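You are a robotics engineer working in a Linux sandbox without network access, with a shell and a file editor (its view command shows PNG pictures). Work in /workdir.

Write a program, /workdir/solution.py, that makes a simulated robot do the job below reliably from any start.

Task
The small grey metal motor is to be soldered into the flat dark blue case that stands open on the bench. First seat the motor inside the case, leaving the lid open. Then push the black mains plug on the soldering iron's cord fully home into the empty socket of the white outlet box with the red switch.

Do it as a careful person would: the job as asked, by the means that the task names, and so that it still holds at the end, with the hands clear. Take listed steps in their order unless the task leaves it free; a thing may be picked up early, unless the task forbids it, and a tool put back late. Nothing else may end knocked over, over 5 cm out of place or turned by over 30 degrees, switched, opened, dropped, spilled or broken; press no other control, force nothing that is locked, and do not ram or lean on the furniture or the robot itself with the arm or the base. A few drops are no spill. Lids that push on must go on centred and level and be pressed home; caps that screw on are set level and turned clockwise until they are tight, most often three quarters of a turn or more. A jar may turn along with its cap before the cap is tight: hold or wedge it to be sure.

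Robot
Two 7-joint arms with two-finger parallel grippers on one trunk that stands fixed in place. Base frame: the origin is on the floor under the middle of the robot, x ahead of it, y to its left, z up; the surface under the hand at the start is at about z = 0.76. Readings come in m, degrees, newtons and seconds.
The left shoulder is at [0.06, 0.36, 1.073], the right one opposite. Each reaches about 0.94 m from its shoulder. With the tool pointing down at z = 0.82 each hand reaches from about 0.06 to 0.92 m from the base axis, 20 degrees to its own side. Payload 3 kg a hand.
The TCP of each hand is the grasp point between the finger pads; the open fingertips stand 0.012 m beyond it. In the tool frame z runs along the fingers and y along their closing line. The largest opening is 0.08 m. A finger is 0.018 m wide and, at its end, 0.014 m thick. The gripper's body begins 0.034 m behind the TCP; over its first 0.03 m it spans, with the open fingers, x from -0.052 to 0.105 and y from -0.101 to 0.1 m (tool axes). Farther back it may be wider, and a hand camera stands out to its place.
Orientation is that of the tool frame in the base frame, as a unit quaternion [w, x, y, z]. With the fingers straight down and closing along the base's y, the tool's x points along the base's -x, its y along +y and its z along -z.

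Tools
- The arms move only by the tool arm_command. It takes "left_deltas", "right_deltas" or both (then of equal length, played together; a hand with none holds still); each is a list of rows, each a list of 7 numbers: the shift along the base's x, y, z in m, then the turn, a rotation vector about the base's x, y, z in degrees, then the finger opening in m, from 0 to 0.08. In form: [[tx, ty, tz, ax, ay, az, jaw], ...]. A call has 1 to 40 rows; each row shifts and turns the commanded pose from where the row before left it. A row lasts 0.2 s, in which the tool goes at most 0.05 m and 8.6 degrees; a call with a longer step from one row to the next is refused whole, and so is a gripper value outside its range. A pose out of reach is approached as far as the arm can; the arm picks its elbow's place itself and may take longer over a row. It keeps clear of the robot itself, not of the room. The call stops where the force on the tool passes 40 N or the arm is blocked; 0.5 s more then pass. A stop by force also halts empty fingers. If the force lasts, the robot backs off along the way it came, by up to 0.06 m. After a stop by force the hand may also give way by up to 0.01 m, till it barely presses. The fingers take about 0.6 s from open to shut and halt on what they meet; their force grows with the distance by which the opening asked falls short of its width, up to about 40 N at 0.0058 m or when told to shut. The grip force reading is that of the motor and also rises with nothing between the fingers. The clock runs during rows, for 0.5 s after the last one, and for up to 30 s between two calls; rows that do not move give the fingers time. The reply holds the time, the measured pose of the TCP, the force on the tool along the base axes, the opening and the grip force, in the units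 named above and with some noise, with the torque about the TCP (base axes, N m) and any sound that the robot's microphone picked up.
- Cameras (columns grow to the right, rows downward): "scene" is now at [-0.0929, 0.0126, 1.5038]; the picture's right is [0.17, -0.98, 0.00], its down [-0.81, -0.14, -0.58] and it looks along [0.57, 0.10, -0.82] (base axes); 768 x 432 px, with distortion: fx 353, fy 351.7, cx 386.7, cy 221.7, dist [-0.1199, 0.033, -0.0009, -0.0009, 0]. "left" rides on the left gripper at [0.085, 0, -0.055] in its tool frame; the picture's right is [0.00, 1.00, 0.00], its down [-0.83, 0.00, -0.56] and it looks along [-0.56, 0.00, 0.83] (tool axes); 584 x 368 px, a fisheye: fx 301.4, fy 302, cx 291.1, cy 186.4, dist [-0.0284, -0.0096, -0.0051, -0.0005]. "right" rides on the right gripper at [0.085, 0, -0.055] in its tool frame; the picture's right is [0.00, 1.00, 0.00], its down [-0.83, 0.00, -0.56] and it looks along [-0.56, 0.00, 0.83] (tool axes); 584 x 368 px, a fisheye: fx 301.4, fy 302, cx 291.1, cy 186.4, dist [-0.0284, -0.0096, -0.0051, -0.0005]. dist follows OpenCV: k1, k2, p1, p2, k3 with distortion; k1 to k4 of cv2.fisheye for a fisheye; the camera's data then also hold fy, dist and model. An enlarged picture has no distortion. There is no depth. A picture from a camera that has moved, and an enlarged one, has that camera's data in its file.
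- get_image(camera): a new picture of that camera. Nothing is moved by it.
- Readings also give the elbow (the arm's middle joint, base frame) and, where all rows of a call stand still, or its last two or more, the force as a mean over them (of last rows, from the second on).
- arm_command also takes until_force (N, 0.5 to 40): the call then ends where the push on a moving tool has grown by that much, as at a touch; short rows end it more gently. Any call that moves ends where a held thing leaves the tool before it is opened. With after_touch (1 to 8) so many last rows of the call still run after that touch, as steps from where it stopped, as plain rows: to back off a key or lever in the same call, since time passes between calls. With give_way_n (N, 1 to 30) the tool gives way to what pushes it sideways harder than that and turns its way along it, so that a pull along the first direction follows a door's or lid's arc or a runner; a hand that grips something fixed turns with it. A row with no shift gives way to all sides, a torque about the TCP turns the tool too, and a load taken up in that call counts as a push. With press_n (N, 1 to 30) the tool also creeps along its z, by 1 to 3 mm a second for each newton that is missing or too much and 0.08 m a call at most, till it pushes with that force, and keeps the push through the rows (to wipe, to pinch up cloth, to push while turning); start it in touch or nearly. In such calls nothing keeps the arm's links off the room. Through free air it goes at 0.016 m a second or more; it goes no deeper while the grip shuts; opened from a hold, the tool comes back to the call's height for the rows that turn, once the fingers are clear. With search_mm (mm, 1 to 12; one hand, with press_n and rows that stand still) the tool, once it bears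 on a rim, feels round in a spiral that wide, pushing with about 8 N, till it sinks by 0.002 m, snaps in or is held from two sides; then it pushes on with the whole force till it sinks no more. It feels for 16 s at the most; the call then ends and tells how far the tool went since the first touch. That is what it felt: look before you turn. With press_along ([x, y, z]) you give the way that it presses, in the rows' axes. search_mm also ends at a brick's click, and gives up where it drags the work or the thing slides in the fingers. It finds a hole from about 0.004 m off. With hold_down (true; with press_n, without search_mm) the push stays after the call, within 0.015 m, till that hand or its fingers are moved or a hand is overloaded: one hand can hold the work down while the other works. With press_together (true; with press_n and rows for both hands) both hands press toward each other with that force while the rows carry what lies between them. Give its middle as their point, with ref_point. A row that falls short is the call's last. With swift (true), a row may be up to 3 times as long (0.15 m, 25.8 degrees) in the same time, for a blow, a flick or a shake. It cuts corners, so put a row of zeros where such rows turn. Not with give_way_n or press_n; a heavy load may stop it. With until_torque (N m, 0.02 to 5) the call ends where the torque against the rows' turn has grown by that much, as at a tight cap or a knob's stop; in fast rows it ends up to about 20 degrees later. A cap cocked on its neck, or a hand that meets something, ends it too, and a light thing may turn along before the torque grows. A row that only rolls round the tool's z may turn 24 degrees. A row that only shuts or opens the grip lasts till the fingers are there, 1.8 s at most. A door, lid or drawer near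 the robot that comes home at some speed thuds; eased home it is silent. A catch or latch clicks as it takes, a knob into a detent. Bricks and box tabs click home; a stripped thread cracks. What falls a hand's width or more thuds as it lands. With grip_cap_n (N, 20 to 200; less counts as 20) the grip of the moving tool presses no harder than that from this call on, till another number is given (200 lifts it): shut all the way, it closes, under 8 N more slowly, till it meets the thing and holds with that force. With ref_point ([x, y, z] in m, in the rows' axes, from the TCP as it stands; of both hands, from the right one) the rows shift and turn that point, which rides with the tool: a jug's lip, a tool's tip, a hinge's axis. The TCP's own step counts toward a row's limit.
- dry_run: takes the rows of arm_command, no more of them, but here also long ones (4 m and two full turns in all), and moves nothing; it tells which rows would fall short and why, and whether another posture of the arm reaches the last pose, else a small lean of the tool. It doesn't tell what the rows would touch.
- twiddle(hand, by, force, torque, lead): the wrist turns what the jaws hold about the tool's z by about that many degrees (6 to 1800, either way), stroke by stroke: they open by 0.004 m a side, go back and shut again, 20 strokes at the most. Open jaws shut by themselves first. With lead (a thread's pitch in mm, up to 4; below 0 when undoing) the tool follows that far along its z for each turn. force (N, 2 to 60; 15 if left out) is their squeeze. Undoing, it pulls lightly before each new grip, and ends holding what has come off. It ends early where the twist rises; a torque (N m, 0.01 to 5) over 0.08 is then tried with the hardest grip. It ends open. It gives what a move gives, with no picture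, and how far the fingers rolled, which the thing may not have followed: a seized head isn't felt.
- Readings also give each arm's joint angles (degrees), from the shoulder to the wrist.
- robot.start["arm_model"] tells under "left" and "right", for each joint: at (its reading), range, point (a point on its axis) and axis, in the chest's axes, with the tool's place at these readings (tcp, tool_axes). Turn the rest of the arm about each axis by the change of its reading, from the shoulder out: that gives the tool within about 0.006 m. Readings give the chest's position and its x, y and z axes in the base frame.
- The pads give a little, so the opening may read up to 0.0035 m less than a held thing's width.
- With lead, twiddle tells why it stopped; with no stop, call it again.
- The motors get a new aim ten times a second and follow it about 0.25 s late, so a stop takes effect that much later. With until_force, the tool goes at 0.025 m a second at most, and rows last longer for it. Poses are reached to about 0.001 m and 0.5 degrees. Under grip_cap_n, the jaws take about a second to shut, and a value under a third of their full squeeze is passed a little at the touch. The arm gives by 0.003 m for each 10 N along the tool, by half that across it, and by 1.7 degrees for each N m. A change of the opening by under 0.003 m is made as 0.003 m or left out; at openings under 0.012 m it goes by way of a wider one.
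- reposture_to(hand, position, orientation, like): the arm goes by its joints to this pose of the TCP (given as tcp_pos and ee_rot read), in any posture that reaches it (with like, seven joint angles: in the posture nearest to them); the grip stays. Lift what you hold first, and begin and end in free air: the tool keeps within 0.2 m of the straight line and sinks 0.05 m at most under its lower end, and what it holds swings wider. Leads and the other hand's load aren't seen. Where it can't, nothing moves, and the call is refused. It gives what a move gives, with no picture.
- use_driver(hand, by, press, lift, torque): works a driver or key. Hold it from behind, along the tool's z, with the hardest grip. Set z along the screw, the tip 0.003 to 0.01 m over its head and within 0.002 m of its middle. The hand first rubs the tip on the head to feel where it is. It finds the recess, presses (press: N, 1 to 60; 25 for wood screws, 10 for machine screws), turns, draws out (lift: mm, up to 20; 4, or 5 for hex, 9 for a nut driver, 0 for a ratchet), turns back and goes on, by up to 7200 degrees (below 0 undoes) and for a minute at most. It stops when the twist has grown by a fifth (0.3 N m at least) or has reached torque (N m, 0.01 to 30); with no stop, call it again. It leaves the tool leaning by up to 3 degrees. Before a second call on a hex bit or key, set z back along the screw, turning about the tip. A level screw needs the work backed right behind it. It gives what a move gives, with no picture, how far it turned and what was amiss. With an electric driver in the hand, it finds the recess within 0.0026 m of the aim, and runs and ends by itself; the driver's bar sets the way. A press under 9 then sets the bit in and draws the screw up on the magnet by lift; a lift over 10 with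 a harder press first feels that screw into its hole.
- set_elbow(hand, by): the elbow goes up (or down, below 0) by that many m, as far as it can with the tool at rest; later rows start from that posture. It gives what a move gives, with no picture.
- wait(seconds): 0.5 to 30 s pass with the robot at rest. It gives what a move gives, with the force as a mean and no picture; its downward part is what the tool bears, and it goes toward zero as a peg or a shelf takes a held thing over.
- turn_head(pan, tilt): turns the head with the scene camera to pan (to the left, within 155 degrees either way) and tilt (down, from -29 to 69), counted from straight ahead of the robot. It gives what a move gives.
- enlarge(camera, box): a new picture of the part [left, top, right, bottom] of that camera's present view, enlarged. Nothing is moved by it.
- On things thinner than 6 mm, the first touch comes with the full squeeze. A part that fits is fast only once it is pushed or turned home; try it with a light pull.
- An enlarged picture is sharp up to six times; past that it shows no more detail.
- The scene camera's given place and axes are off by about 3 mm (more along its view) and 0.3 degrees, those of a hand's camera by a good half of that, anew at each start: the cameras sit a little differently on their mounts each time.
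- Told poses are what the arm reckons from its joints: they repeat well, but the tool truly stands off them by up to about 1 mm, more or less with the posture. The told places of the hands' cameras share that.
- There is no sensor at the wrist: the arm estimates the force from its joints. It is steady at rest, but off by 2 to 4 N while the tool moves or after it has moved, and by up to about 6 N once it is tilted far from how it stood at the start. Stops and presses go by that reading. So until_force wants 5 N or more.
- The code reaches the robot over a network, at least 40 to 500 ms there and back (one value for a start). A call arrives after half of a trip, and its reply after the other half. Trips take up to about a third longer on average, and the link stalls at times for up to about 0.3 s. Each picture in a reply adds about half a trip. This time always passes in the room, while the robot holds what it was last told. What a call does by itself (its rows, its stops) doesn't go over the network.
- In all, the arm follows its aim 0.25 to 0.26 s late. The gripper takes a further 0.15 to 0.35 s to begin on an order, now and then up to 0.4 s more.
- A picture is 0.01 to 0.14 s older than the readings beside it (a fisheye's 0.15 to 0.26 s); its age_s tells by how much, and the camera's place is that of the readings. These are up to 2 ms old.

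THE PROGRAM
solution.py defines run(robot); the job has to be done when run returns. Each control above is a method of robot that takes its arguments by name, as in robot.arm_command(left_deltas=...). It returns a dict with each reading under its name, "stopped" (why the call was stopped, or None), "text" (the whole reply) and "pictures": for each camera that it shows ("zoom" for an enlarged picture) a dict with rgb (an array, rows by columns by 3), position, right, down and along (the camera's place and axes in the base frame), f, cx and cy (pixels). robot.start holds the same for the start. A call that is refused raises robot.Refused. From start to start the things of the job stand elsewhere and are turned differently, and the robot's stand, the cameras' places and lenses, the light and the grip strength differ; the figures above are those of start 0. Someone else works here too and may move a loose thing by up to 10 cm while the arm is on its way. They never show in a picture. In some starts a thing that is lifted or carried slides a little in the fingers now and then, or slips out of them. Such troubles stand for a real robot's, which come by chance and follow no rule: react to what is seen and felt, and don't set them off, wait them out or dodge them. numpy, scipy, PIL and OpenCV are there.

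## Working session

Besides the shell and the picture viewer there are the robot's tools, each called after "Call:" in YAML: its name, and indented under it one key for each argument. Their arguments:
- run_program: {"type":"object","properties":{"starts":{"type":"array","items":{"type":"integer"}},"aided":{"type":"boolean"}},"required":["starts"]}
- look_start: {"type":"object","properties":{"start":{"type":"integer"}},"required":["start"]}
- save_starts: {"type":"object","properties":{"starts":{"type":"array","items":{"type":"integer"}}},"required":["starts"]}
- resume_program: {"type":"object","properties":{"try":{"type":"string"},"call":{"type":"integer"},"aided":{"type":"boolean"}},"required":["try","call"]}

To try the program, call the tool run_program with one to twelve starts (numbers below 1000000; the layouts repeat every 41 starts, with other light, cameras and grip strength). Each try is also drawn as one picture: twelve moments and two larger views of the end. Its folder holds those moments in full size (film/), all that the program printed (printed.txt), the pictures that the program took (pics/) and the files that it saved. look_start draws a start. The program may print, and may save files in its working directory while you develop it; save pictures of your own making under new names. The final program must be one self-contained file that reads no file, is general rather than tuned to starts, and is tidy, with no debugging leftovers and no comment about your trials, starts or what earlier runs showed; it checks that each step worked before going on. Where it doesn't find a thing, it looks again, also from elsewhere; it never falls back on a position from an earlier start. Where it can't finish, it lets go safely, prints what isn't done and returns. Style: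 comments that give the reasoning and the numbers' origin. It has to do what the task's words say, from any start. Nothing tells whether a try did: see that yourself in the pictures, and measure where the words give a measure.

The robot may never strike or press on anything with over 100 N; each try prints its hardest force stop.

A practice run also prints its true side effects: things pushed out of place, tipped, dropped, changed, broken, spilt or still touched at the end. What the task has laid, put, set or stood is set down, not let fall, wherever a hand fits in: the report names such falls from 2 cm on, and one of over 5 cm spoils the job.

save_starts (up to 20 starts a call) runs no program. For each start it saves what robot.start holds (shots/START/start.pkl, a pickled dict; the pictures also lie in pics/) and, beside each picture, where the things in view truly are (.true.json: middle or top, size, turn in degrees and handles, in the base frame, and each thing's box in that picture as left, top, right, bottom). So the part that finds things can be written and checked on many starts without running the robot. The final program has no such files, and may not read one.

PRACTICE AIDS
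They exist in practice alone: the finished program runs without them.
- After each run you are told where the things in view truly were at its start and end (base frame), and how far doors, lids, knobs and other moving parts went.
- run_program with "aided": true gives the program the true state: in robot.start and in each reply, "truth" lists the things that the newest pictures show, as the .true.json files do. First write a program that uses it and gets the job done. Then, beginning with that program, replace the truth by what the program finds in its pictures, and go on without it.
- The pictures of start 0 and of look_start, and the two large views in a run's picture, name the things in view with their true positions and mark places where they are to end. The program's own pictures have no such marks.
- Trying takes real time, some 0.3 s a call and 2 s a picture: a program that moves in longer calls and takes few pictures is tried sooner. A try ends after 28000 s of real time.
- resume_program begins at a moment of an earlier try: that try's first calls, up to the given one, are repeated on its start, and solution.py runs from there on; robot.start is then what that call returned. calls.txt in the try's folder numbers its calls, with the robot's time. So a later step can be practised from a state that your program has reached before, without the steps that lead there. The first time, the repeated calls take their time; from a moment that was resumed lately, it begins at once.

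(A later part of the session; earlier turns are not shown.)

Call:
run_program:
  starts: [82,83,84,85,86,87,88,89,90,91]

```text
start 82: the program ran to its end; ended at 398 s after 243 calls; force stops 0; side effects: none; picture: runs/042_start82/film.png
truly, at the start (base frame, m): small motor middle [0.346, -0.038, 0.77], turned 52.0 degrees; flat bit case middle [0.641, 0.039, 0.768], turned -93.0 degrees; soldering iron plug middle [0.57, 0.124, 0.781], turned 40.0 degrees; socket middle [0.885, 0.04, 0.79], turned -90.0 degrees; blue bottle cap middle [0.75, -0.295, 0.871], turned -90.0 degrees; alcohol bottle middle [0.75, -0.295, 0.818], turned -90.0 degrees; white solvent dish middle [0.59, -0.29, 0.777], turned -90.0 degrees; large screwdriver middle [0.71, 0.335, 0.771], turned -15.0 degrees; steel parts dish middle [0.67, -0.18, 0.77], turned -90.0 degrees; soldering iron cord middle [0.589, 0.292, 0.765]; spliced stiff wire middle [0.772, -0.194, 0.763], turned -82.0 degrees; nipper handle middle [0.715, 0.34, 0.778], turned to 29.8 degrees (shut 0.0, open 30.0); wire nippers middle [0.708, 0.387, 0.767], turned 5.0 degrees; small screwdriver middle [0.733, 0.292, 0.767], turned -18.0 degrees; bit case lid middle [0.643, 0.083, 0.816], turned to 95.0 degrees (shut 0.0, open 95.0); test lamp middle [0.84, -0.145, 0.784], turned -85.0 degrees
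truly, at the end (base frame, m): small motor middle [0.641, 0.043, 0.775], turned 87.0 degrees; flat bit case middle [0.641, 0.041, 0.768], turned -93.0 degrees; soldering iron plug middle [0.885, 0.04, 0.804], turned -90.0 degrees; socket middle [0.885, 0.04, 0.79], turned -90.0 degrees; blue bottle cap middle [0.75, -0.295, 0.871], turned -90.0 degrees; soldering iron cord middle [0.615, 0.27, 0.768]; bit case lid middle [0.643, 0.085, 0.816], turned to 95.0 degrees (shut 0.0, open 95.0); steel parts dish middle [0.67, -0.18, 0.77], turned -90.0 degrees; large screwdriver middle [0.71, 0.335, 0.771], turned -15.0 degrees; white solvent dish middle [0.59, -0.29, 0.777], turned -90.0 degrees; nipper handle middle [0.715, 0.34, 0.778], turned to 29.8 degrees (shut 0.0, open 30.0); alcohol bottle middle [0.75, -0.295, 0.818], turned -90.0 degrees; small screwdriver middle [0.733, 0.292, 0.767], turned -18.0 degrees; wire nippers middle [0.708, 0.387, 0.767], turned 5.0 degrees; spliced stiff wire middle [0.772, -0.194, 0.763], turned -82.0 degrees; red test probe middle [0.77, 0.369, 0.77], turned -137.0 degrees
truly, parts that move: nipper handle turns from 0 (shut) to 30 (open) degrees: 29.8 at the start, 29.8 to 29.8 on the way, 29.8 at the end; bit case lid turns from 0 (shut) to 95 (open) degrees: 95 at the start, 84 to 95 on the way, 95 at the end; tweezer leaf turns from 0 (shut) to 3 (open) degrees: 3.2 at the start, 3.2 to 3.2 on the way, 3.2 at the end; iron temperature wheel turns from -125 (shut) to 125 (open) degrees: 25 at the start, 25 to 25 on the way, 25 at the end; bench outlet switch turns from -12 (shut) to 12 (open) degrees: -12 at the start, -12 to -12 on the way, -12 at the end; stand solder reel turns from -720 (shut) to 720 (open) degrees: 0 at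 the start, 0 to 0 on the way, 0 at the end; cells drawer slides from 0 (shut) to 105 (open) mm: 0 at the start, 0 to 0 on the way, 0 at the end; salvage drawer slides from 0 (shut) to 105 (open) mm: 0 at the start, 0 to 0 on the way, 0 at the end
Setback: the motor isn't where it was
Setback: stopped in row 5 (left hand): the held thing left the tool; the commanded pose is now the measured one
Setback: stopped in row 6 (left hand): the held thing left the tool; the commanded pose is now the measured one
Done.

start 83: the program ran to its end; ended at 194 s after 150 calls; force stops 0; side effects: none; picture: runs/042_start83/film.png
truly, at the start (base frame, m): small motor middle [0.337, 0.071, 0.77], turned 11.0 degrees; flat bit case middle [0.607, 0.088, 0.768], turned -162.0 degrees; soldering iron plug middle [0.696, 0.156, 0.781], turned -80.0 degrees; socket middle [0.885, 0.04, 0.79], turned -90.0 degrees; blue bottle cap middle [0.75, -0.295, 0.871], turned -90.0 degrees; alcohol bottle middle [0.75, -0.295, 0.818], turned -90.0 degrees; steel parts dish middle [0.67, -0.18, 0.77], turned -90.0 degrees; large screwdriver middle [0.71, 0.335, 0.771], turned -15.0 degrees; soldering iron cord middle [0.593, 0.296, 0.764]; spliced stiff wire middle [0.772, -0.194, 0.763], turned -82.0 degrees; white solvent dish middle [0.59, -0.29, 0.777], turned -90.0 degrees; nipper handle middle [0.715, 0.34, 0.778], turned to 29.8 degrees (shut 0.0, open 30.0); wire nippers middle [0.708, 0.387, 0.767], turned 5.0 degrees; test lamp middle [0.84, -0.145, 0.784], turned -85.0 degrees; small screwdriver middle [0.733, 0.292, 0.767], turned -18.0 degrees; bit case lid middle [0.649, 0.102, 0.816], turned to 95.0 degrees (shut 0.0, open 95.0)
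truly, at the end (base frame, m): small motor middle [0.609, 0.089, 0.775], turned 18.0 degrees; flat bit case middle [0.607, 0.088, 0.768], turned -162.0 degrees; soldering iron plug middle [0.885, 0.04, 0.804], turned -90.0 degrees; socket middle [0.885, 0.04, 0.79], turned -90.0 degrees; blue bottle cap middle [0.75, -0.295, 0.871], turned -90.0 degrees; bit case lid middle [0.649, 0.102, 0.816], turned to 95.0 degrees (shut 0.0, open 95.0); soldering iron cord middle [0.657, 0.272, 0.767]; steel parts dish middle [0.67, -0.18, 0.77], turned -90.0 degrees; large screwdriver middle [0.71, 0.335, 0.771], turned -15.0 degrees; white solvent dish middle [0.59, -0.29, 0.777], turned -90.0 degrees; nipper handle middle [0.716, 0.34, 0.778], turned to 29.8 degrees (shut 0.0, open 30.0); alcohol bottle middle [0.75, -0.295, 0.818], turned -90.0 degrees; small screwdriver middle [0.733, 0.292, 0.767], turned -18.0 degrees; spliced stiff wire middle [0.772, -0.194, 0.763], turned -82.0 degrees; wire nippers middle [0.708, 0.387, 0.767], turned 5.0 degrees; red test probe middle [0.77, 0.368, 0.77], turned -138.0 degrees
truly, parts that move: nipper handle turns from 0 (shut) to 30 (open) degrees: 29.8 at the start, 29.8 to 29.8 on the way, 29.8 at the end; bit case lid turns from 0 (shut) to 95 (open) degrees: 95 at the start, 95 to 95 on the way, 95 at the end; iron temperature wheel turns from -125 (shut) to 125 (open) degrees: 25 at the start, 25 to 25 on the way, 25 at the end; bench outlet switch turns from -12 (shut) to 12 (open) degrees: -12 at the start, -12 to -12 on the way, -12 at the end; stand solder reel turns from -720 (shut) to 720 (open) degrees: 0 at the start, 0 to 0 on the way, 0 at the end; salvage drawer slides from 0 (shut) to 105 (open) mm: 0 at the start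, 0 to 0 on the way, 0 at the end; cells drawer slides from 0 (shut) to 105 (open) mm: 0 at the start, 0 to 0 on the way, 0 at the end; resistors drawer slides from 0 (shut) to 105 (open) mm: 0 at the start, 0 to 0 on the way, 0 at the end
Done.

start 84: the program ran to its end; ended at 255 s after 175 calls; force stops 0; side effects: none; picture: runs/042_start84/film.png
truly, at the start (base frame, m): small motor middle [0.378, 0.122, 0.77], turned -92.0 degrees; flat bit case middle [0.601, -0.035, 0.768], turned -5.0 degrees; soldering iron plug middle [0.752, 0.159, 0.781], turned 14.0 degrees; socket middle [0.885, 0.04, 0.79], turned -90.0 degrees; bit case lid middle [0.557, -0.031, 0.816], turned to 95.0 degrees (shut 0.0, open 95.0); white solvent dish middle [0.59, -0.29, 0.777], turned -90.0 degrees; blue bottle cap middle [0.75, -0.295, 0.871], turned -90.0 degrees; steel parts dish middle [0.67, -0.18, 0.77], turned -90.0 degrees; large screwdriver middle [0.71, 0.335, 0.771], turned -15.0 degrees; soldering iron cord middle [0.612, 0.29, 0.765]; alcohol bottle middle [0.75, -0.295, 0.818], turned -90.0 degrees; spliced stiff wire middle [0.772, -0.194, 0.763], turned -82.0 degrees; nipper handle middle [0.715, 0.34, 0.778], turned to 29.8 degrees (shut 0.0, open 30.0); wire nippers middle [0.708, 0.387, 0.767], turned 5.0 degrees; small screwdriver middle [0.733, 0.292, 0.767], turned -18.0 degrees
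truly, at the end (base frame, m): small motor middle [0.6, -0.035, 0.775], turned 176.0 degrees; flat bit case middle [0.601, -0.035, 0.768], turned -5.0 degrees; soldering iron plug middle [0.885, 0.04, 0.804], turned -90.0 degrees; socket middle [0.885, 0.04, 0.79], turned -90.0 degrees; blue bottle cap middle [0.75, -0.295, 0.871], turned -90.0 degrees; bit case lid middle [0.557, -0.031, 0.816], turned to 95.0 degrees (shut 0.0, open 95.0); soldering iron cord middle [0.619, 0.272, 0.769]; steel parts dish middle [0.67, -0.18, 0.77], turned -90.0 degrees; large screwdriver middle [0.71, 0.335, 0.771], turned -15.0 degrees; white solvent dish middle [0.59, -0.29, 0.777], turned -90.0 degrees; nipper handle middle [0.715, 0.34, 0.778], turned to 29.8 degrees (shut 0.0, open 30.0); alcohol bottle middle [0.75, -0.295, 0.818], turned -90.0 degrees; small screwdriver middle [0.733, 0.292, 0.767], turned -18.0 degrees; wire nippers middle [0.708, 0.387, 0.767], turned 5.0 degrees; spliced stiff wire middle [0.772, -0.194, 0.763], turned -82.0 degrees; red test probe middle [0.77, 0.368, 0.77], turned -137.0 degrees
truly, parts that move: bit case lid turns from 0 (shut) to 95 (open) degrees: 95 at the start, 95 to 95 on the way, 95 at the end; nipper handle turns from 0 (shut) to 30 (open) degrees: 29.8 at the start, 29.8 to 29.8 on the way, 29.8 at the end; iron temperature wheel turns from -125 (shut) to 125 (open) degrees: 25 at the start, 25 to 25 on the way, 25 at the end; tweezer leaf turns from 0 (shut) to 3 (open) degrees: 3.2 at the start, 3.2 to 3.2 on the way, 3.2 at the end; bench outlet switch turns from -12 (shut) to 12 (open) degrees: -12 at the start, -12 to -12 on the way, -12 at the end; stand solder reel turns from -720 (shut) to 720 (open) degrees: 0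 at the start, 0 to 0 on the way, 0 at the end; salvage drawer slides from 0 (shut) to 105 (open) mm: 0 at the start, 0 to 0 on the way, 0 at the end; cells drawer slides from 0 (shut) to 105 (open) mm: 0 at the start, 0 to 0 on the way, 0 at the end
Setback: the motor isn't where it was
Setback: stopped in row 4 (left hand): the held thing left the tool; the commanded pose is now the measured one
Done.

start 85: the program ran to its end; ended at 269 s after 178 calls; force stops 0; side effects: none; picture: runs/042_start85/film.png
truly, at the start (base frame, m): small motor middle [0.41, -0.085, 0.77], turned 134.0 degrees; flat bit case middle [0.543, 0.12, 0.768], turned -107.0 degrees; soldering iron plug middle [0.68, 0.006, 0.781], turned -123.0 degrees; socket middle [0.885, 0.04, 0.79], turned -90.0 degrees; blue bottle cap middle [0.75, -0.295, 0.871], turned -90.0 degrees; bit case lid middle [0.556, 0.162, 0.816], turned to 95.0 degrees (shut 0.0, open 95.0); white solvent dish middle [0.59, -0.29, 0.777], turned -90.0 degrees; alcohol bottle middle [0.75, -0.295, 0.818], turned -90.0 degrees; steel parts dish middle [0.67, -0.18, 0.77], turned -90.0 degrees; soldering iron cord middle [0.594, 0.283, 0.765]; large screwdriver middle [0.71, 0.335, 0.771], turned -15.0 degrees; spliced stiff wire middle [0.772, -0.194, 0.763], turned -82.0 degrees; nipper handle middle [0.715, 0.34, 0.778], turned to 29.8 degrees (shut 0.0, open 30.0); small screwdriver middle [0.733, 0.292, 0.767], turned -18.0 degrees; wire nippers middle [0.708, 0.387, 0.767], turned 5.0 degrees; test lamp middle [0.84, -0.145, 0.784], turned -85.0 degrees
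truly, at the end (base frame, m): small motor middle [0.546, 0.119, 0.774], turned 73.0 degrees; flat bit case middle [0.543, 0.12, 0.768], turned -107.0 degrees; soldering iron plug middle [0.885, 0.04, 0.804], turned -90.0 degrees; socket middle [0.885, 0.04, 0.79], turned -90.0 degrees; bit case lid middle [0.556, 0.162, 0.816], turned to 95.0 degrees (shut 0.0, open 95.0); blue bottle cap middle [0.75, -0.295, 0.871], turned -90.0 degrees; soldering iron cord middle [0.625, 0.288, 0.767]; steel parts dish middle [0.67, -0.18, 0.77], turned -90.0 degrees; large screwdriver middle [0.71, 0.335, 0.771], turned -15.0 degrees; white solvent dish middle [0.59, -0.29, 0.777], turned -90.0 degrees; nipper handle middle [0.715, 0.34, 0.778], turned to 29.8 degrees (shut 0.0, open 30.0); alcohol bottle middle [0.75, -0.295, 0.818], turned -90.0 degrees; small screwdriver middle [0.733, 0.292, 0.767], turned -18.0 degrees; spliced stiff wire middle [0.772, -0.194, 0.763], turned -82.0 degrees; wire nippers middle [0.708, 0.387, 0.767], turned 5.0 degrees; red test probe middle [0.77, 0.368, 0.77], turned -137.0 degrees
truly, parts that move: bit case lid turns from 0 (shut) to 95 (open) degrees: 95 at the start, 95 to 95 on the way, 95 at the end; nipper handle turns from 0 (shut) to 30 (open) degrees: 29.8 at the start, 29.8 to 29.8 on the way, 29.8 at the end; tweezer leaf turns from 0 (shut) to 3 (open) degrees: 3.2 at the start, 3.2 to 3.2 on the way, 3.2 at the end; bench outlet switch turns from -12 (shut) to 12 (open) degrees: -12 at the start, -12 to -12 on the way, -12 at the end; iron temperature wheel turns from -125 (shut) to 125 (open) degrees: 25 at the start, 25 to 25 on the way, 25 at the end; stand solder reel turns from -720 (shut) to 720 (open) degrees: 0 at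 the start, 0 to 0 on the way, 0 at the end; salvage drawer slides from 0 (shut) to 105 (open) mm: 0 at the start, 0 to 0 on the way, 0 at the end; cells drawer slides from 0 (shut) to 105 (open) mm: 0 at the start, 0 to 0 on the way, 0 at the end
Setback: the motor isn't where it was
Setback: stopped in row 3 (right hand): the held thing left the tool; the commanded pose is now the measured one
Done.

start 86: the program ran to its end; ended at 213 s after 159 calls; force stops 0; side effects: none; picture: runs/042_start86/film.png
truly, at the start (base frame, m): small motor middle [0.727, 0.226, 0.77], turned 87.0 degrees; flat bit case middle [0.669, -0.038, 0.768], turned -46.0 degrees; soldering iron plug middle [0.714, 0.081, 0.781], turned -106.0 degrees; socket middle [0.885, 0.04, 0.79], turned -90.0 degrees; blue bottle cap middle [0.75, -0.295, 0.871], turned -90.0 degrees; soldering iron cord middle [0.599, 0.287, 0.764]; large screwdriver middle [0.71, 0.335, 0.771], turned -15.0 degrees; white solvent dish middle [0.59, -0.29, 0.777], turned -90.0 degrees; nipper handle middle [0.715, 0.34, 0.778], turned to 29.8 degrees (shut 0.0, open 30.0); steel parts dish middle [0.67, -0.18, 0.77], turned -90.0 degrees; alcohol bottle middle [0.75, -0.295, 0.818], turned -90.0 degrees; bit case lid middle [0.639, -0.007, 0.816], turned to 95.0 degrees (shut 0.0, open 95.0); small screwdriver middle [0.733, 0.292, 0.767], turned -18.0 degrees; wire nippers middle [0.708, 0.387, 0.767], turned 5.0 degrees; spliced stiff wire middle [0.772, -0.194, 0.763], turned -82.0 degrees; red test probe middle [0.77, 0.368, 0.77], turned -137.0 degrees
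truly, at the end (base frame, m): small motor middle [0.683, -0.05, 0.775], turned -46.0 degrees; flat bit case middle [0.669, -0.038, 0.768], turned -46.0 degrees; soldering iron plug middle [0.885, 0.04, 0.804], turned -90.0 degrees; socket middle [0.885, 0.04, 0.79], turned -90.0 degrees; blue bottle cap middle [0.75, -0.295, 0.871], turned -90.0 degrees; bit case lid middle [0.639, -0.007, 0.816], turned to 95.0 degrees (shut 0.0, open 95.0); soldering iron cord middle [0.657, 0.275, 0.767]; steel parts dish middle [0.67, -0.18, 0.77], turned -90.0 degrees; large screwdriver middle [0.71, 0.335, 0.771], turned -15.0 degrees; white solvent dish middle [0.59, -0.29, 0.777], turned -90.0 degrees; nipper handle middle [0.716, 0.34, 0.778], turned to 29.8 degrees (shut 0.0, open 30.0); alcohol bottle middle [0.75, -0.295, 0.818], turned -90.0 degrees; small screwdriver middle [0.733, 0.292, 0.767], turned -18.0 degrees; spliced stiff wire middle [0.772, -0.194, 0.763], turned -82.0 degrees; wire nippers middle [0.708, 0.387, 0.767], turned 5.0 degrees; red test probe middle [0.77, 0.368, 0.77], turned -138.0 degrees
truly, parts that move: nipper handle turns from 0 (shut) to 30 (open) degrees: 29.8 at the start, 29.8 to 29.8 on the way, 29.8 at the end; bit case lid turns from 0 (shut) to 95 (open) degrees: 95 at the start, 95 to 95 on the way, 95 at the end; tweezer leaf turns from 0 (shut) to 3 (open) degrees: 3.2 at the start, 3.2 to 3.2 on the way, 3.2 at the end; iron temperature wheel turns from -125 (shut) to 125 (open) degrees: 25 at the start, 25 to 25 on the way, 25 at the end; bench outlet switch turns from -12 (shut) to 12 (open) degrees: -12 at the start, -12 to -12 on the way, -12 at the end; stand solder reel turns from -720 (shut) to 720 (open) degrees: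 0 at the start, 0 to 0 on the way, 0 at the end; salvage drawer slides from 0 (shut) to 105 (open) mm: 0 at the start, 0 to 0 on the way, 0 at the end; sleeves drawer slides from 0 (shut) to 105 (open) mm: 0 at the start, 0 to 0 on the way, 0 at the end
Done.

start 87: the program ran to its end; ended at 169 s after 121 calls; force stops 0; side effects: none; picture: runs/042_start87/film.png
truly, at the start (base frame, m): small motor middle [0.563, 0.2, 0.771], turned -81.0 degrees; flat bit case middle [0.598, 0.115, 0.768], turned 99.0 degrees; soldering iron plug middle [0.705, -0.01, 0.781], turned 1.0 degrees; socket middle [0.885, 0.04, 0.79], turned -90.0 degrees; blue bottle cap middle [0.75, -0.295, 0.871], turned -90.0 degrees; alcohol bottle middle [0.75, -0.295, 0.818], turned -90.0 degrees; steel parts dish middle [0.67, -0.18, 0.77], turned -90.0 degrees; large screwdriver middle [0.71, 0.335, 0.771], turned -15.0 degrees; spliced stiff wire middle [0.772, -0.194, 0.763], turned -82.0 degrees; white solvent dish middle [0.59, -0.29, 0.777], turned -90.0 degrees; nipper handle middle [0.715, 0.34, 0.778], turned to 29.8 degrees (shut 0.0, open 30.0); soldering iron cord middle [0.596, 0.257, 0.765]; wire nippers middle [0.708, 0.387, 0.767], turned 5.0 degrees; test lamp middle [0.84, -0.145, 0.784], turned -85.0 degrees; small screwdriver middle [0.733, 0.292, 0.767], turned -18.0 degrees; bit case lid middle [0.605, 0.071, 0.816], turned to 95.0 degrees (shut 0.0, open 95.0)
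truly, at the end (base frame, m): small motor middle [0.595, 0.119, 0.775], turned -81.0 degrees; flat bit case middle [0.598, 0.115, 0.768], turned 99.0 degrees; soldering iron plug middle [0.885, 0.04, 0.804], turned -90.0 degrees; socket middle [0.885, 0.04, 0.79], turned -90.0 degrees; blue bottle cap middle [0.75, -0.295, 0.871], turned -90.0 degrees; soldering iron cord middle [0.623, 0.274, 0.768]; steel parts dish middle [0.67, -0.18, 0.77], turned -90.0 degrees; large screwdriver middle [0.71, 0.335, 0.771], turned -15.0 degrees; bit case lid middle [0.605, 0.071, 0.816], turned to 95.0 degrees (shut 0.0, open 95.0); white solvent dish middle [0.59, -0.29, 0.777], turned -90.0 degrees; nipper handle middle [0.716, 0.34, 0.778], turned to 29.8 degrees (shut 0.0, open 30.0); alcohol bottle middle [0.75, -0.295, 0.818], turned -90.0 degrees; small screwdriver middle [0.733, 0.292, 0.767], turned -18.0 degrees; wire nippers middle [0.708, 0.387, 0.767], turned 5.0 degrees; spliced stiff wire middle [0.772, -0.194, 0.763], turned -82.0 degrees; red test probe middle [0.77, 0.368, 0.77], turned -138.0 degrees
truly, parts that move: nipper handle turns from 0 (shut) to 30 (open) degrees: 29.8 at the start, 29.8 to 29.8 on the way, 29.8 at the end; bit case lid turns from 0 (shut) to 95 (open) degrees: 95 at the start, 95 to 95 on the way, 95 at the end; multimeter dial turns from -150 (shut) to 150 (open) degrees: -60 at the start, -60 to -60 on the way, -60 at the end; iron temperature wheel turns from -125 (shut) to 125 (open) degrees: 25 at the start, 25 to 25 on the way, 25 at the end; bench outlet switch turns from -12 (shut) to 12 (open) degrees: -12 at the start, -12 to -12 on the way, -12 at the end; tweezer leaf turns from 0 (shut) to 3 (open) degrees: 3.2 at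 the start, 3.2 to 3.2 on the way, 3.2 at the end; stand solder reel turns from -720 (shut) to 720 (open) degrees: 0 at the start, 0 to 0 on the way, 0 at the end; cells drawer slides from 0 (shut) to 105 (open) mm: 0 at the start, 0 to 0 on the way, 0 at the end
Done.

start 88: the program ran to its end; ended at 343 s after 257 calls; force stops 0; side effects: none; picture: runs/042_start88/film.png
truly, at the start (base frame, m): small motor middle [0.418, 0.036, 0.77], turned -72.0 degrees; flat bit case middle [0.67, -0.024, 0.768], turned 55.0 degrees; soldering iron plug middle [0.748, -0.127, 0.781], turned -121.0 degrees; socket middle [0.885, -0.01, 0.79], turned -90.0 degrees; white solvent dish middle [0.59, -0.34, 0.777], turned -90.0 degrees; blue bottle cap middle [0.75, -0.345, 0.871], turned -90.0 degrees; large screwdriver middle [0.71, 0.285, 0.771], turned -15.0 degrees; soldering iron cord middle [0.605, 0.21, 0.765]; steel parts dish middle [0.67, -0.23, 0.77], turned -90.0 degrees; nipper handle middle [0.715, 0.29, 0.778], turned to 29.8 degrees (shut 0.0, open 30.0); alcohol bottle middle [0.75, -0.345, 0.818], turned -90.0 degrees; small screwdriver middle [0.733, 0.242, 0.767], turned -18.0 degrees; bit case lid middle [0.645, -0.06, 0.816], turned to 95.0 degrees (shut 0.0, open 95.0); wire nippers middle [0.708, 0.337, 0.767], turned 5.0 degrees; red test probe middle [0.77, 0.318, 0.77], turned -137.0 degrees; spliced stiff wire middle [0.772, -0.244, 0.763], turned -82.0 degrees
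truly, at the end (base frame, m): small motor middle [0.67, -0.03, 0.775], turned -125.0 degrees; flat bit case middle [0.67, -0.024, 0.768], turned 55.0 degrees; soldering iron plug middle [0.885, -0.01, 0.804], turned -90.0 degrees; socket middle [0.885, -0.01, 0.79], turned -90.0 degrees; blue bottle cap middle [0.75, -0.345, 0.871], turned -90.0 degrees; soldering iron cord middle [0.622, 0.235, 0.767]; bit case lid middle [0.645, -0.06, 0.816], turned to 95.0 degrees (shut 0.0, open 95.0); steel parts dish middle [0.67, -0.23, 0.77], turned -90.0 degrees; large screwdriver middle [0.71, 0.285, 0.771], turned -15.0 degrees; white solvent dish middle [0.59, -0.34, 0.777], turned -90.0 degrees; nipper handle middle [0.715, 0.29, 0.778], turned to 29.8 degrees (shut 0.0, open 30.0); alcohol bottle middle [0.75, -0.345, 0.818], turned -90.0 degrees; small screwdriver middle [0.733, 0.242, 0.767], turned -18.0 degrees; wire nippers middle [0.708, 0.337, 0.767], turned 5.0 degrees; spliced stiff wire middle [0.772, -0.244, 0.763], turned -82.0 degrees; red test probe middle [0.77, 0.318, 0.77], turned -137.0 degrees
truly, parts that move: nipper handle turns from 0 (shut) to 30 (open) degrees: 29.8 at the start, 29.8 to 29.8 on the way, 29.8 at the end; bit case lid turns from 0 (shut) to 95 (open) degrees: 95 at the start, 95 to 95 on the way, 95 at the end; iron temperature wheel turns from -125 (shut) to 125 (open) degrees: 25 at the start, 25 to 25 on the way, 25 at the end; bench outlet switch turns from -12 (shut) to 12 (open) degrees: -12 at the start, -12 to -12 on the way, -12 at the end; tweezer leaf turns from 0 (shut) to 3 (open) degrees: 3.2 at the start, 3.2 to 3.2 on the way, 3.2 at the end; cells drawer slides from 0 (shut) to 105 (open) mm: 0 at the start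, 0 to 0 on the way, 0 at the end; capacitors drawer slides from 0 (shut) to 105 (open) mm: 0 at the start, 0 to 0 on the way, 0 at the end; salvage drawer slides from 0 (shut) to 105 (open) mm: 0 at the start, 0 to 0 on the way, 0 at the end
Setback: stopped in row 4 (left hand): the held thing left the tool; the commanded pose is now the measured one
Setback: stopped in row 10 (left hand): the held thing left the tool; the commanded pose is now the measured one
Setback: stopped in row 3 (left hand): the held thing left the tool; the commanded pose is now the measured one
Done.

start 89: the program ran to its end; ended at 202 s after 161 calls; force stops 0; side effects: none; picture: runs/042_start89/film.png
truly, at the start (base frame, m): small motor middle [0.604, 0.238, 0.77], turned 55.0 degrees; flat bit case middle [0.545, 0.111, 0.768], turned 116.0 degrees; soldering iron plug middle [0.549, -0.003, 0.781], turned 171.0 degrees; socket middle [0.885, 0.04, 0.79], turned -90.0 degrees; large screwdriver middle [0.71, 0.335, 0.771], turned -15.0 degrees; soldering iron cord middle [0.575, 0.278, 0.765]; nipper handle middle [0.715, 0.34, 0.778], turned to 29.8 degrees (shut 0.0, open 30.0); small screwdriver middle [0.733, 0.292, 0.767], turned -18.0 degrees; wire nippers middle [0.708, 0.387, 0.767], turned 5.0 degrees; bit case lid middle [0.564, 0.072, 0.816], turned to 95.0 degrees (shut 0.0, open 95.0); red test probe middle [0.77, 0.369, 0.77], turned -137.0 degrees; black test probe middle [0.759, 0.439, 0.766], turned 10.0 degrees; old toothbrush middle [0.793, 0.354, 0.767], turned -37.0 degrees; steel parts dish middle [0.67, -0.18, 0.77], turned -90.0 degrees; red meter plug middle [0.78, 0.492, 0.793], turned -87.0 degrees; blue bottle cap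 middle [0.75, -0.295, 0.871], turned -90.0 degrees
truly, at the end (base frame, m): small motor middle [0.541, 0.115, 0.775], turned 26.0 degrees; flat bit case middle [0.545, 0.111, 0.768], turned 116.0 degrees; soldering iron plug middle [0.885, 0.04, 0.804], turned -90.0 degrees; socket middle [0.885, 0.04, 0.79], turned -90.0 degrees; blue bottle cap middle [0.75, -0.295, 0.871], turned -90.0 degrees; soldering iron cord middle [0.622, 0.289, 0.768]; steel parts dish middle [0.67, -0.18, 0.77], turned -90.0 degrees; large screwdriver middle [0.71, 0.335, 0.771], turned -15.0 degrees; bit case lid middle [0.564, 0.072, 0.816], turned to 95.0 degrees (shut 0.0, open 95.0); white solvent dish middle [0.59, -0.29, 0.777], turned -90.0 degrees; nipper handle middle [0.715, 0.34, 0.778], turned to 29.8 degrees (shut 0.0, open 30.0); alcohol bottle middle [0.75, -0.295, 0.818], turned -90.0 degrees; small screwdriver middle [0.733, 0.292, 0.767], turned -18.0 degrees; spliced stiff wire middle [0.772, -0.194, 0.763], turned -82.0 degrees; wire nippers middle [0.708, 0.387, 0.767], turned 5.0 degrees; red test probe middle [0.77, 0.369, 0.77], turned -137.0 degrees
truly, parts that move: nipper handle turns from 0 (shut) to 30 (open) degrees: 29.8 at the start, 29.8 to 29.8 on the way, 29.8 at the end; bit case lid turns from 0 (shut) to 95 (open) degrees: 95 at the start, 95 to 95 on the way, 95 at the end; tweezer leaf turns from 0 (shut) to 3 (open) degrees: 3.2 at the start, 3.2 to 3.2 on the way, 3.2 at the end; iron temperature wheel turns from -125 (shut) to 125 (open) degrees: 25 at the start, 25 to 25 on the way, 25 at the end; bench outlet switch turns from -12 (shut) to 12 (open) degrees: -12 at the start, -12 to -12 on the way, -12 at the end; stand solder reel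 turns from -720 (shut) to 720 (open) degrees: 0 at the start, 0 to 0 on the way, 0 at the end; cells drawer slides from 0 (shut) to 105 (open) mm: 0 at the start, 0 to 0 on the way, 0 at the end; salvage drawer slides from 0 (shut) to 105 (open) mm: 0 at the start, 0 to 0 on the way, 0 at the end
Done.

start 90: the program ran to its end; ended at 191 s after 119 calls; force stops 0; side effects: none; picture: runs/042_start90/film.png
truly, at the start (base frame, m): small motor middle [0.676, 0.219, 0.77], turned 176.0 degrees; flat bit case middle [0.571, 0.004, 0.768], turned 169.0 degrees; soldering iron plug middle [0.659, 0.088, 0.781], turned 145.0 degrees; socket middle [0.885, 0.09, 0.79], turned -90.0 degrees; bit case lid middle [0.614, -0.005, 0.816], turned to 95.0 degrees (shut 0.0, open 95.0); white solvent dish middle [0.59, -0.24, 0.777], turned -90.0 degrees; steel parts dish middle [0.67, -0.13, 0.77], turned -90.0 degrees; blue bottle cap middle [0.75, -0.245, 0.871], turned -90.0 degrees; large screwdriver middle [0.71, 0.385, 0.771], turned -15.0 degrees; soldering iron cord middle [0.607, 0.347, 0.765]; alcohol bottle middle [0.75, -0.245, 0.818], turned -90.0 degrees; nipper handle middle [0.716, 0.39, 0.778], turned to 29.8 degrees (shut 0.0, open 30.0); wire nippers middle [0.708, 0.437, 0.767], turned 5.0 degrees; spliced stiff wire middle [0.772, -0.144, 0.763], turned -82.0 degrees; small screwdriver middle [0.733, 0.342, 0.767], turned -18.0 degrees; red test probe middle [0.77, 0.418, 0.77], turned -137.0 degrees
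truly, at the end (base frame, m): small motor middle [0.571, 0.005, 0.775], turned -11.0 degrees; flat bit case middle [0.571, 0.004, 0.768], turned 169.0 degrees; soldering iron plug middle [0.885, 0.09, 0.804], turned -90.0 degrees; socket middle [0.885, 0.09, 0.79], turned -90.0 degrees; bit case lid middle [0.614, -0.005, 0.816], turned to 95.0 degrees (shut 0.0, open 95.0); blue bottle cap middle [0.75, -0.245, 0.871], turned -90.0 degrees; soldering iron cord middle [0.627, 0.313, 0.772]; steel parts dish middle [0.67, -0.13, 0.77], turned -90.0 degrees; large screwdriver middle [0.71, 0.385, 0.771], turned -15.0 degrees; white solvent dish middle [0.59, -0.24, 0.777], turned -90.0 degrees; nipper handle middle [0.716, 0.39, 0.778], turned to 29.8 degrees (shut 0.0, open 30.0); alcohol bottle middle [0.75, -0.245, 0.818], turned -90.0 degrees; small screwdriver middle [0.733, 0.342, 0.767], turned -18.0 degrees; wire nippers middle [0.708, 0.437, 0.767], turned 5.0 degrees; spliced stiff wire middle [0.772, -0.144, 0.763], turned -82.0 degrees; red test probe middle [0.77, 0.418, 0.77], turned -138.0 degrees
truly, parts that move: bit case lid turns from 0 (shut) to 95 (open) degrees: 95 at the start, 95 to 95 on the way, 95 at the end; nipper handle turns from 0 (shut) to 30 (open) degrees: 29.8 at the start, 29.8 to 29.8 on the way, 29.8 at the end; tweezer leaf turns from 0 (shut) to 3 (open) degrees: 3.2 at the start, 3.2 to 3.2 on the way, 3.2 at the end; iron temperature wheel turns from -125 (shut) to 125 (open) degrees: 25 at the start, 25 to 25 on the way, 25 at the end; bench outlet switch turns from -12 (shut) to 12 (open) degrees: -12 at the start, -12 to -12 on the way, -12 at the end; stand solder reel turns from -720 (shut) to 720 (open) degrees: 0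 at the start, 0 to 0 on the way, 0 at the end; salvage drawer slides from 0 (shut) to 105 (open) mm: 0 at the start, 0 to 0 on the way, 0 at the end; sleeves drawer slides from 0 (shut) to 105 (open) mm: 0 at the start, 0 to 0 on the way, 0 at the end
Done.

start 91: the program ran to its end; ended at 210 s after 145 calls; force stops 0; side effects: none; picture: runs/042_start91/film.png
truly, at the start (base frame, m): small motor middle [0.292, 0.055, 0.77], turned -71.0 degrees; flat bit case middle [0.71, 0.073, 0.768], turned 12.0 degrees; soldering iron plug middle [0.66, -0.068, 0.781], turned -89.0 degrees; socket middle [0.885, 0.04, 0.79], turned -90.0 degrees; blue bottle cap middle [0.75, -0.295, 0.871], turned -90.0 degrees; steel parts dish middle [0.67, -0.18, 0.77], turned -90.0 degrees; alcohol bottle middle [0.75, -0.295, 0.818], turned -90.0 degrees; white solvent dish middle [0.59, -0.29, 0.777], turned -90.0 degrees; spliced stiff wire middle [0.772, -0.194, 0.763], turned -82.0 degrees; soldering iron cord middle [0.566, 0.253, 0.765]; bit case lid middle [0.667, 0.063, 0.816], turned to 95.0 degrees (shut 0.0, open 95.0); large screwdriver middle [0.71, 0.335, 0.771], turned -15.0 degrees; test lamp middle [0.84, -0.145, 0.784], turned -85.0 degrees; nipper handle middle [0.715, 0.34, 0.778], turned to 29.8 degrees (shut 0.0, open 30.0); bench outlet switch middle [0.886, -0.026, 0.796], turned to -12.0 degrees (shut -12.0, open 12.0); small screwdriver middle [0.733, 0.292, 0.767], turned -18.0 degrees
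truly, at the end (base frame, m): small motor middle [0.725, 0.073, 0.775], turned 12.0 degrees; flat bit case middle [0.711, 0.07, 0.768], turned 11.0 degrees; soldering iron plug middle [0.885, 0.04, 0.804], turned -90.0 degrees; socket middle [0.885, 0.04, 0.79], turned -90.0 degrees; blue bottle cap middle [0.75, -0.295, 0.871], turned -90.0 degrees; soldering iron cord middle [0.609, 0.276, 0.772]; steel parts dish middle [0.67, -0.18, 0.77], turned -90.0 degrees; large screwdriver middle [0.71, 0.335, 0.771], turned -15.0 degrees; white solvent dish middle [0.59, -0.29, 0.777], turned -90.0 degrees; bit case lid middle [0.667, 0.062, 0.816], turned to 95.0 degrees (shut 0.0, open 95.0); nipper handle middle [0.715, 0.34, 0.778], turned to 29.8 degrees (shut 0.0, open 30.0); alcohol bottle middle [0.75, -0.295, 0.818], turned -90.0 degrees; small screwdriver middle [0.733, 0.292, 0.767], turned -18.0 degrees; wire nippers middle [0.708, 0.387, 0.767], turned 5.0 degrees; spliced stiff wire middle [0.772, -0.194, 0.763], turned -82.0 degrees; red test probe middle [0.77, 0.368, 0.77], turned -137.0 degrees
truly, parts that move: bit case lid turns from 0 (shut) to 95 (open) degrees: 95 at the start, 95 to 95 on the way, 95 at the end; nipper handle turns from 0 (shut) to 30 (open) degrees: 29.8 at the start, 29.8 to 29.8 on the way, 29.8 at the end; bench outlet switch turns from -12 (shut) to 12 (open) degrees: -12 at the start, -12 to -12 on the way, -12 at the end; tweezer leaf turns from 0 (shut) to 3 (open) degrees: 3.2 at the start, 3.2 to 3.2 on the way, 3.2 at the end; stand solder reel turns from -720 (shut) to 720 (open) degrees: 0 at the start, 0 to 0 on the way, 0 at the end; cells drawer slides from 0 (shut) to 105 (open) mm: 0 at the start, 0 to 0 on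 the way, 0 at the end; salvage drawer slides from 0 (shut) to 105 (open) mm: 0 at the start, 0 to 0 on the way, 0 at the end; resistors drawer slides from 0 (shut) to 105 (open) mm: 0 at the start, 0 to 0 on the way, 0 at the end
Setback: the motor isn't where it was
Done.
```

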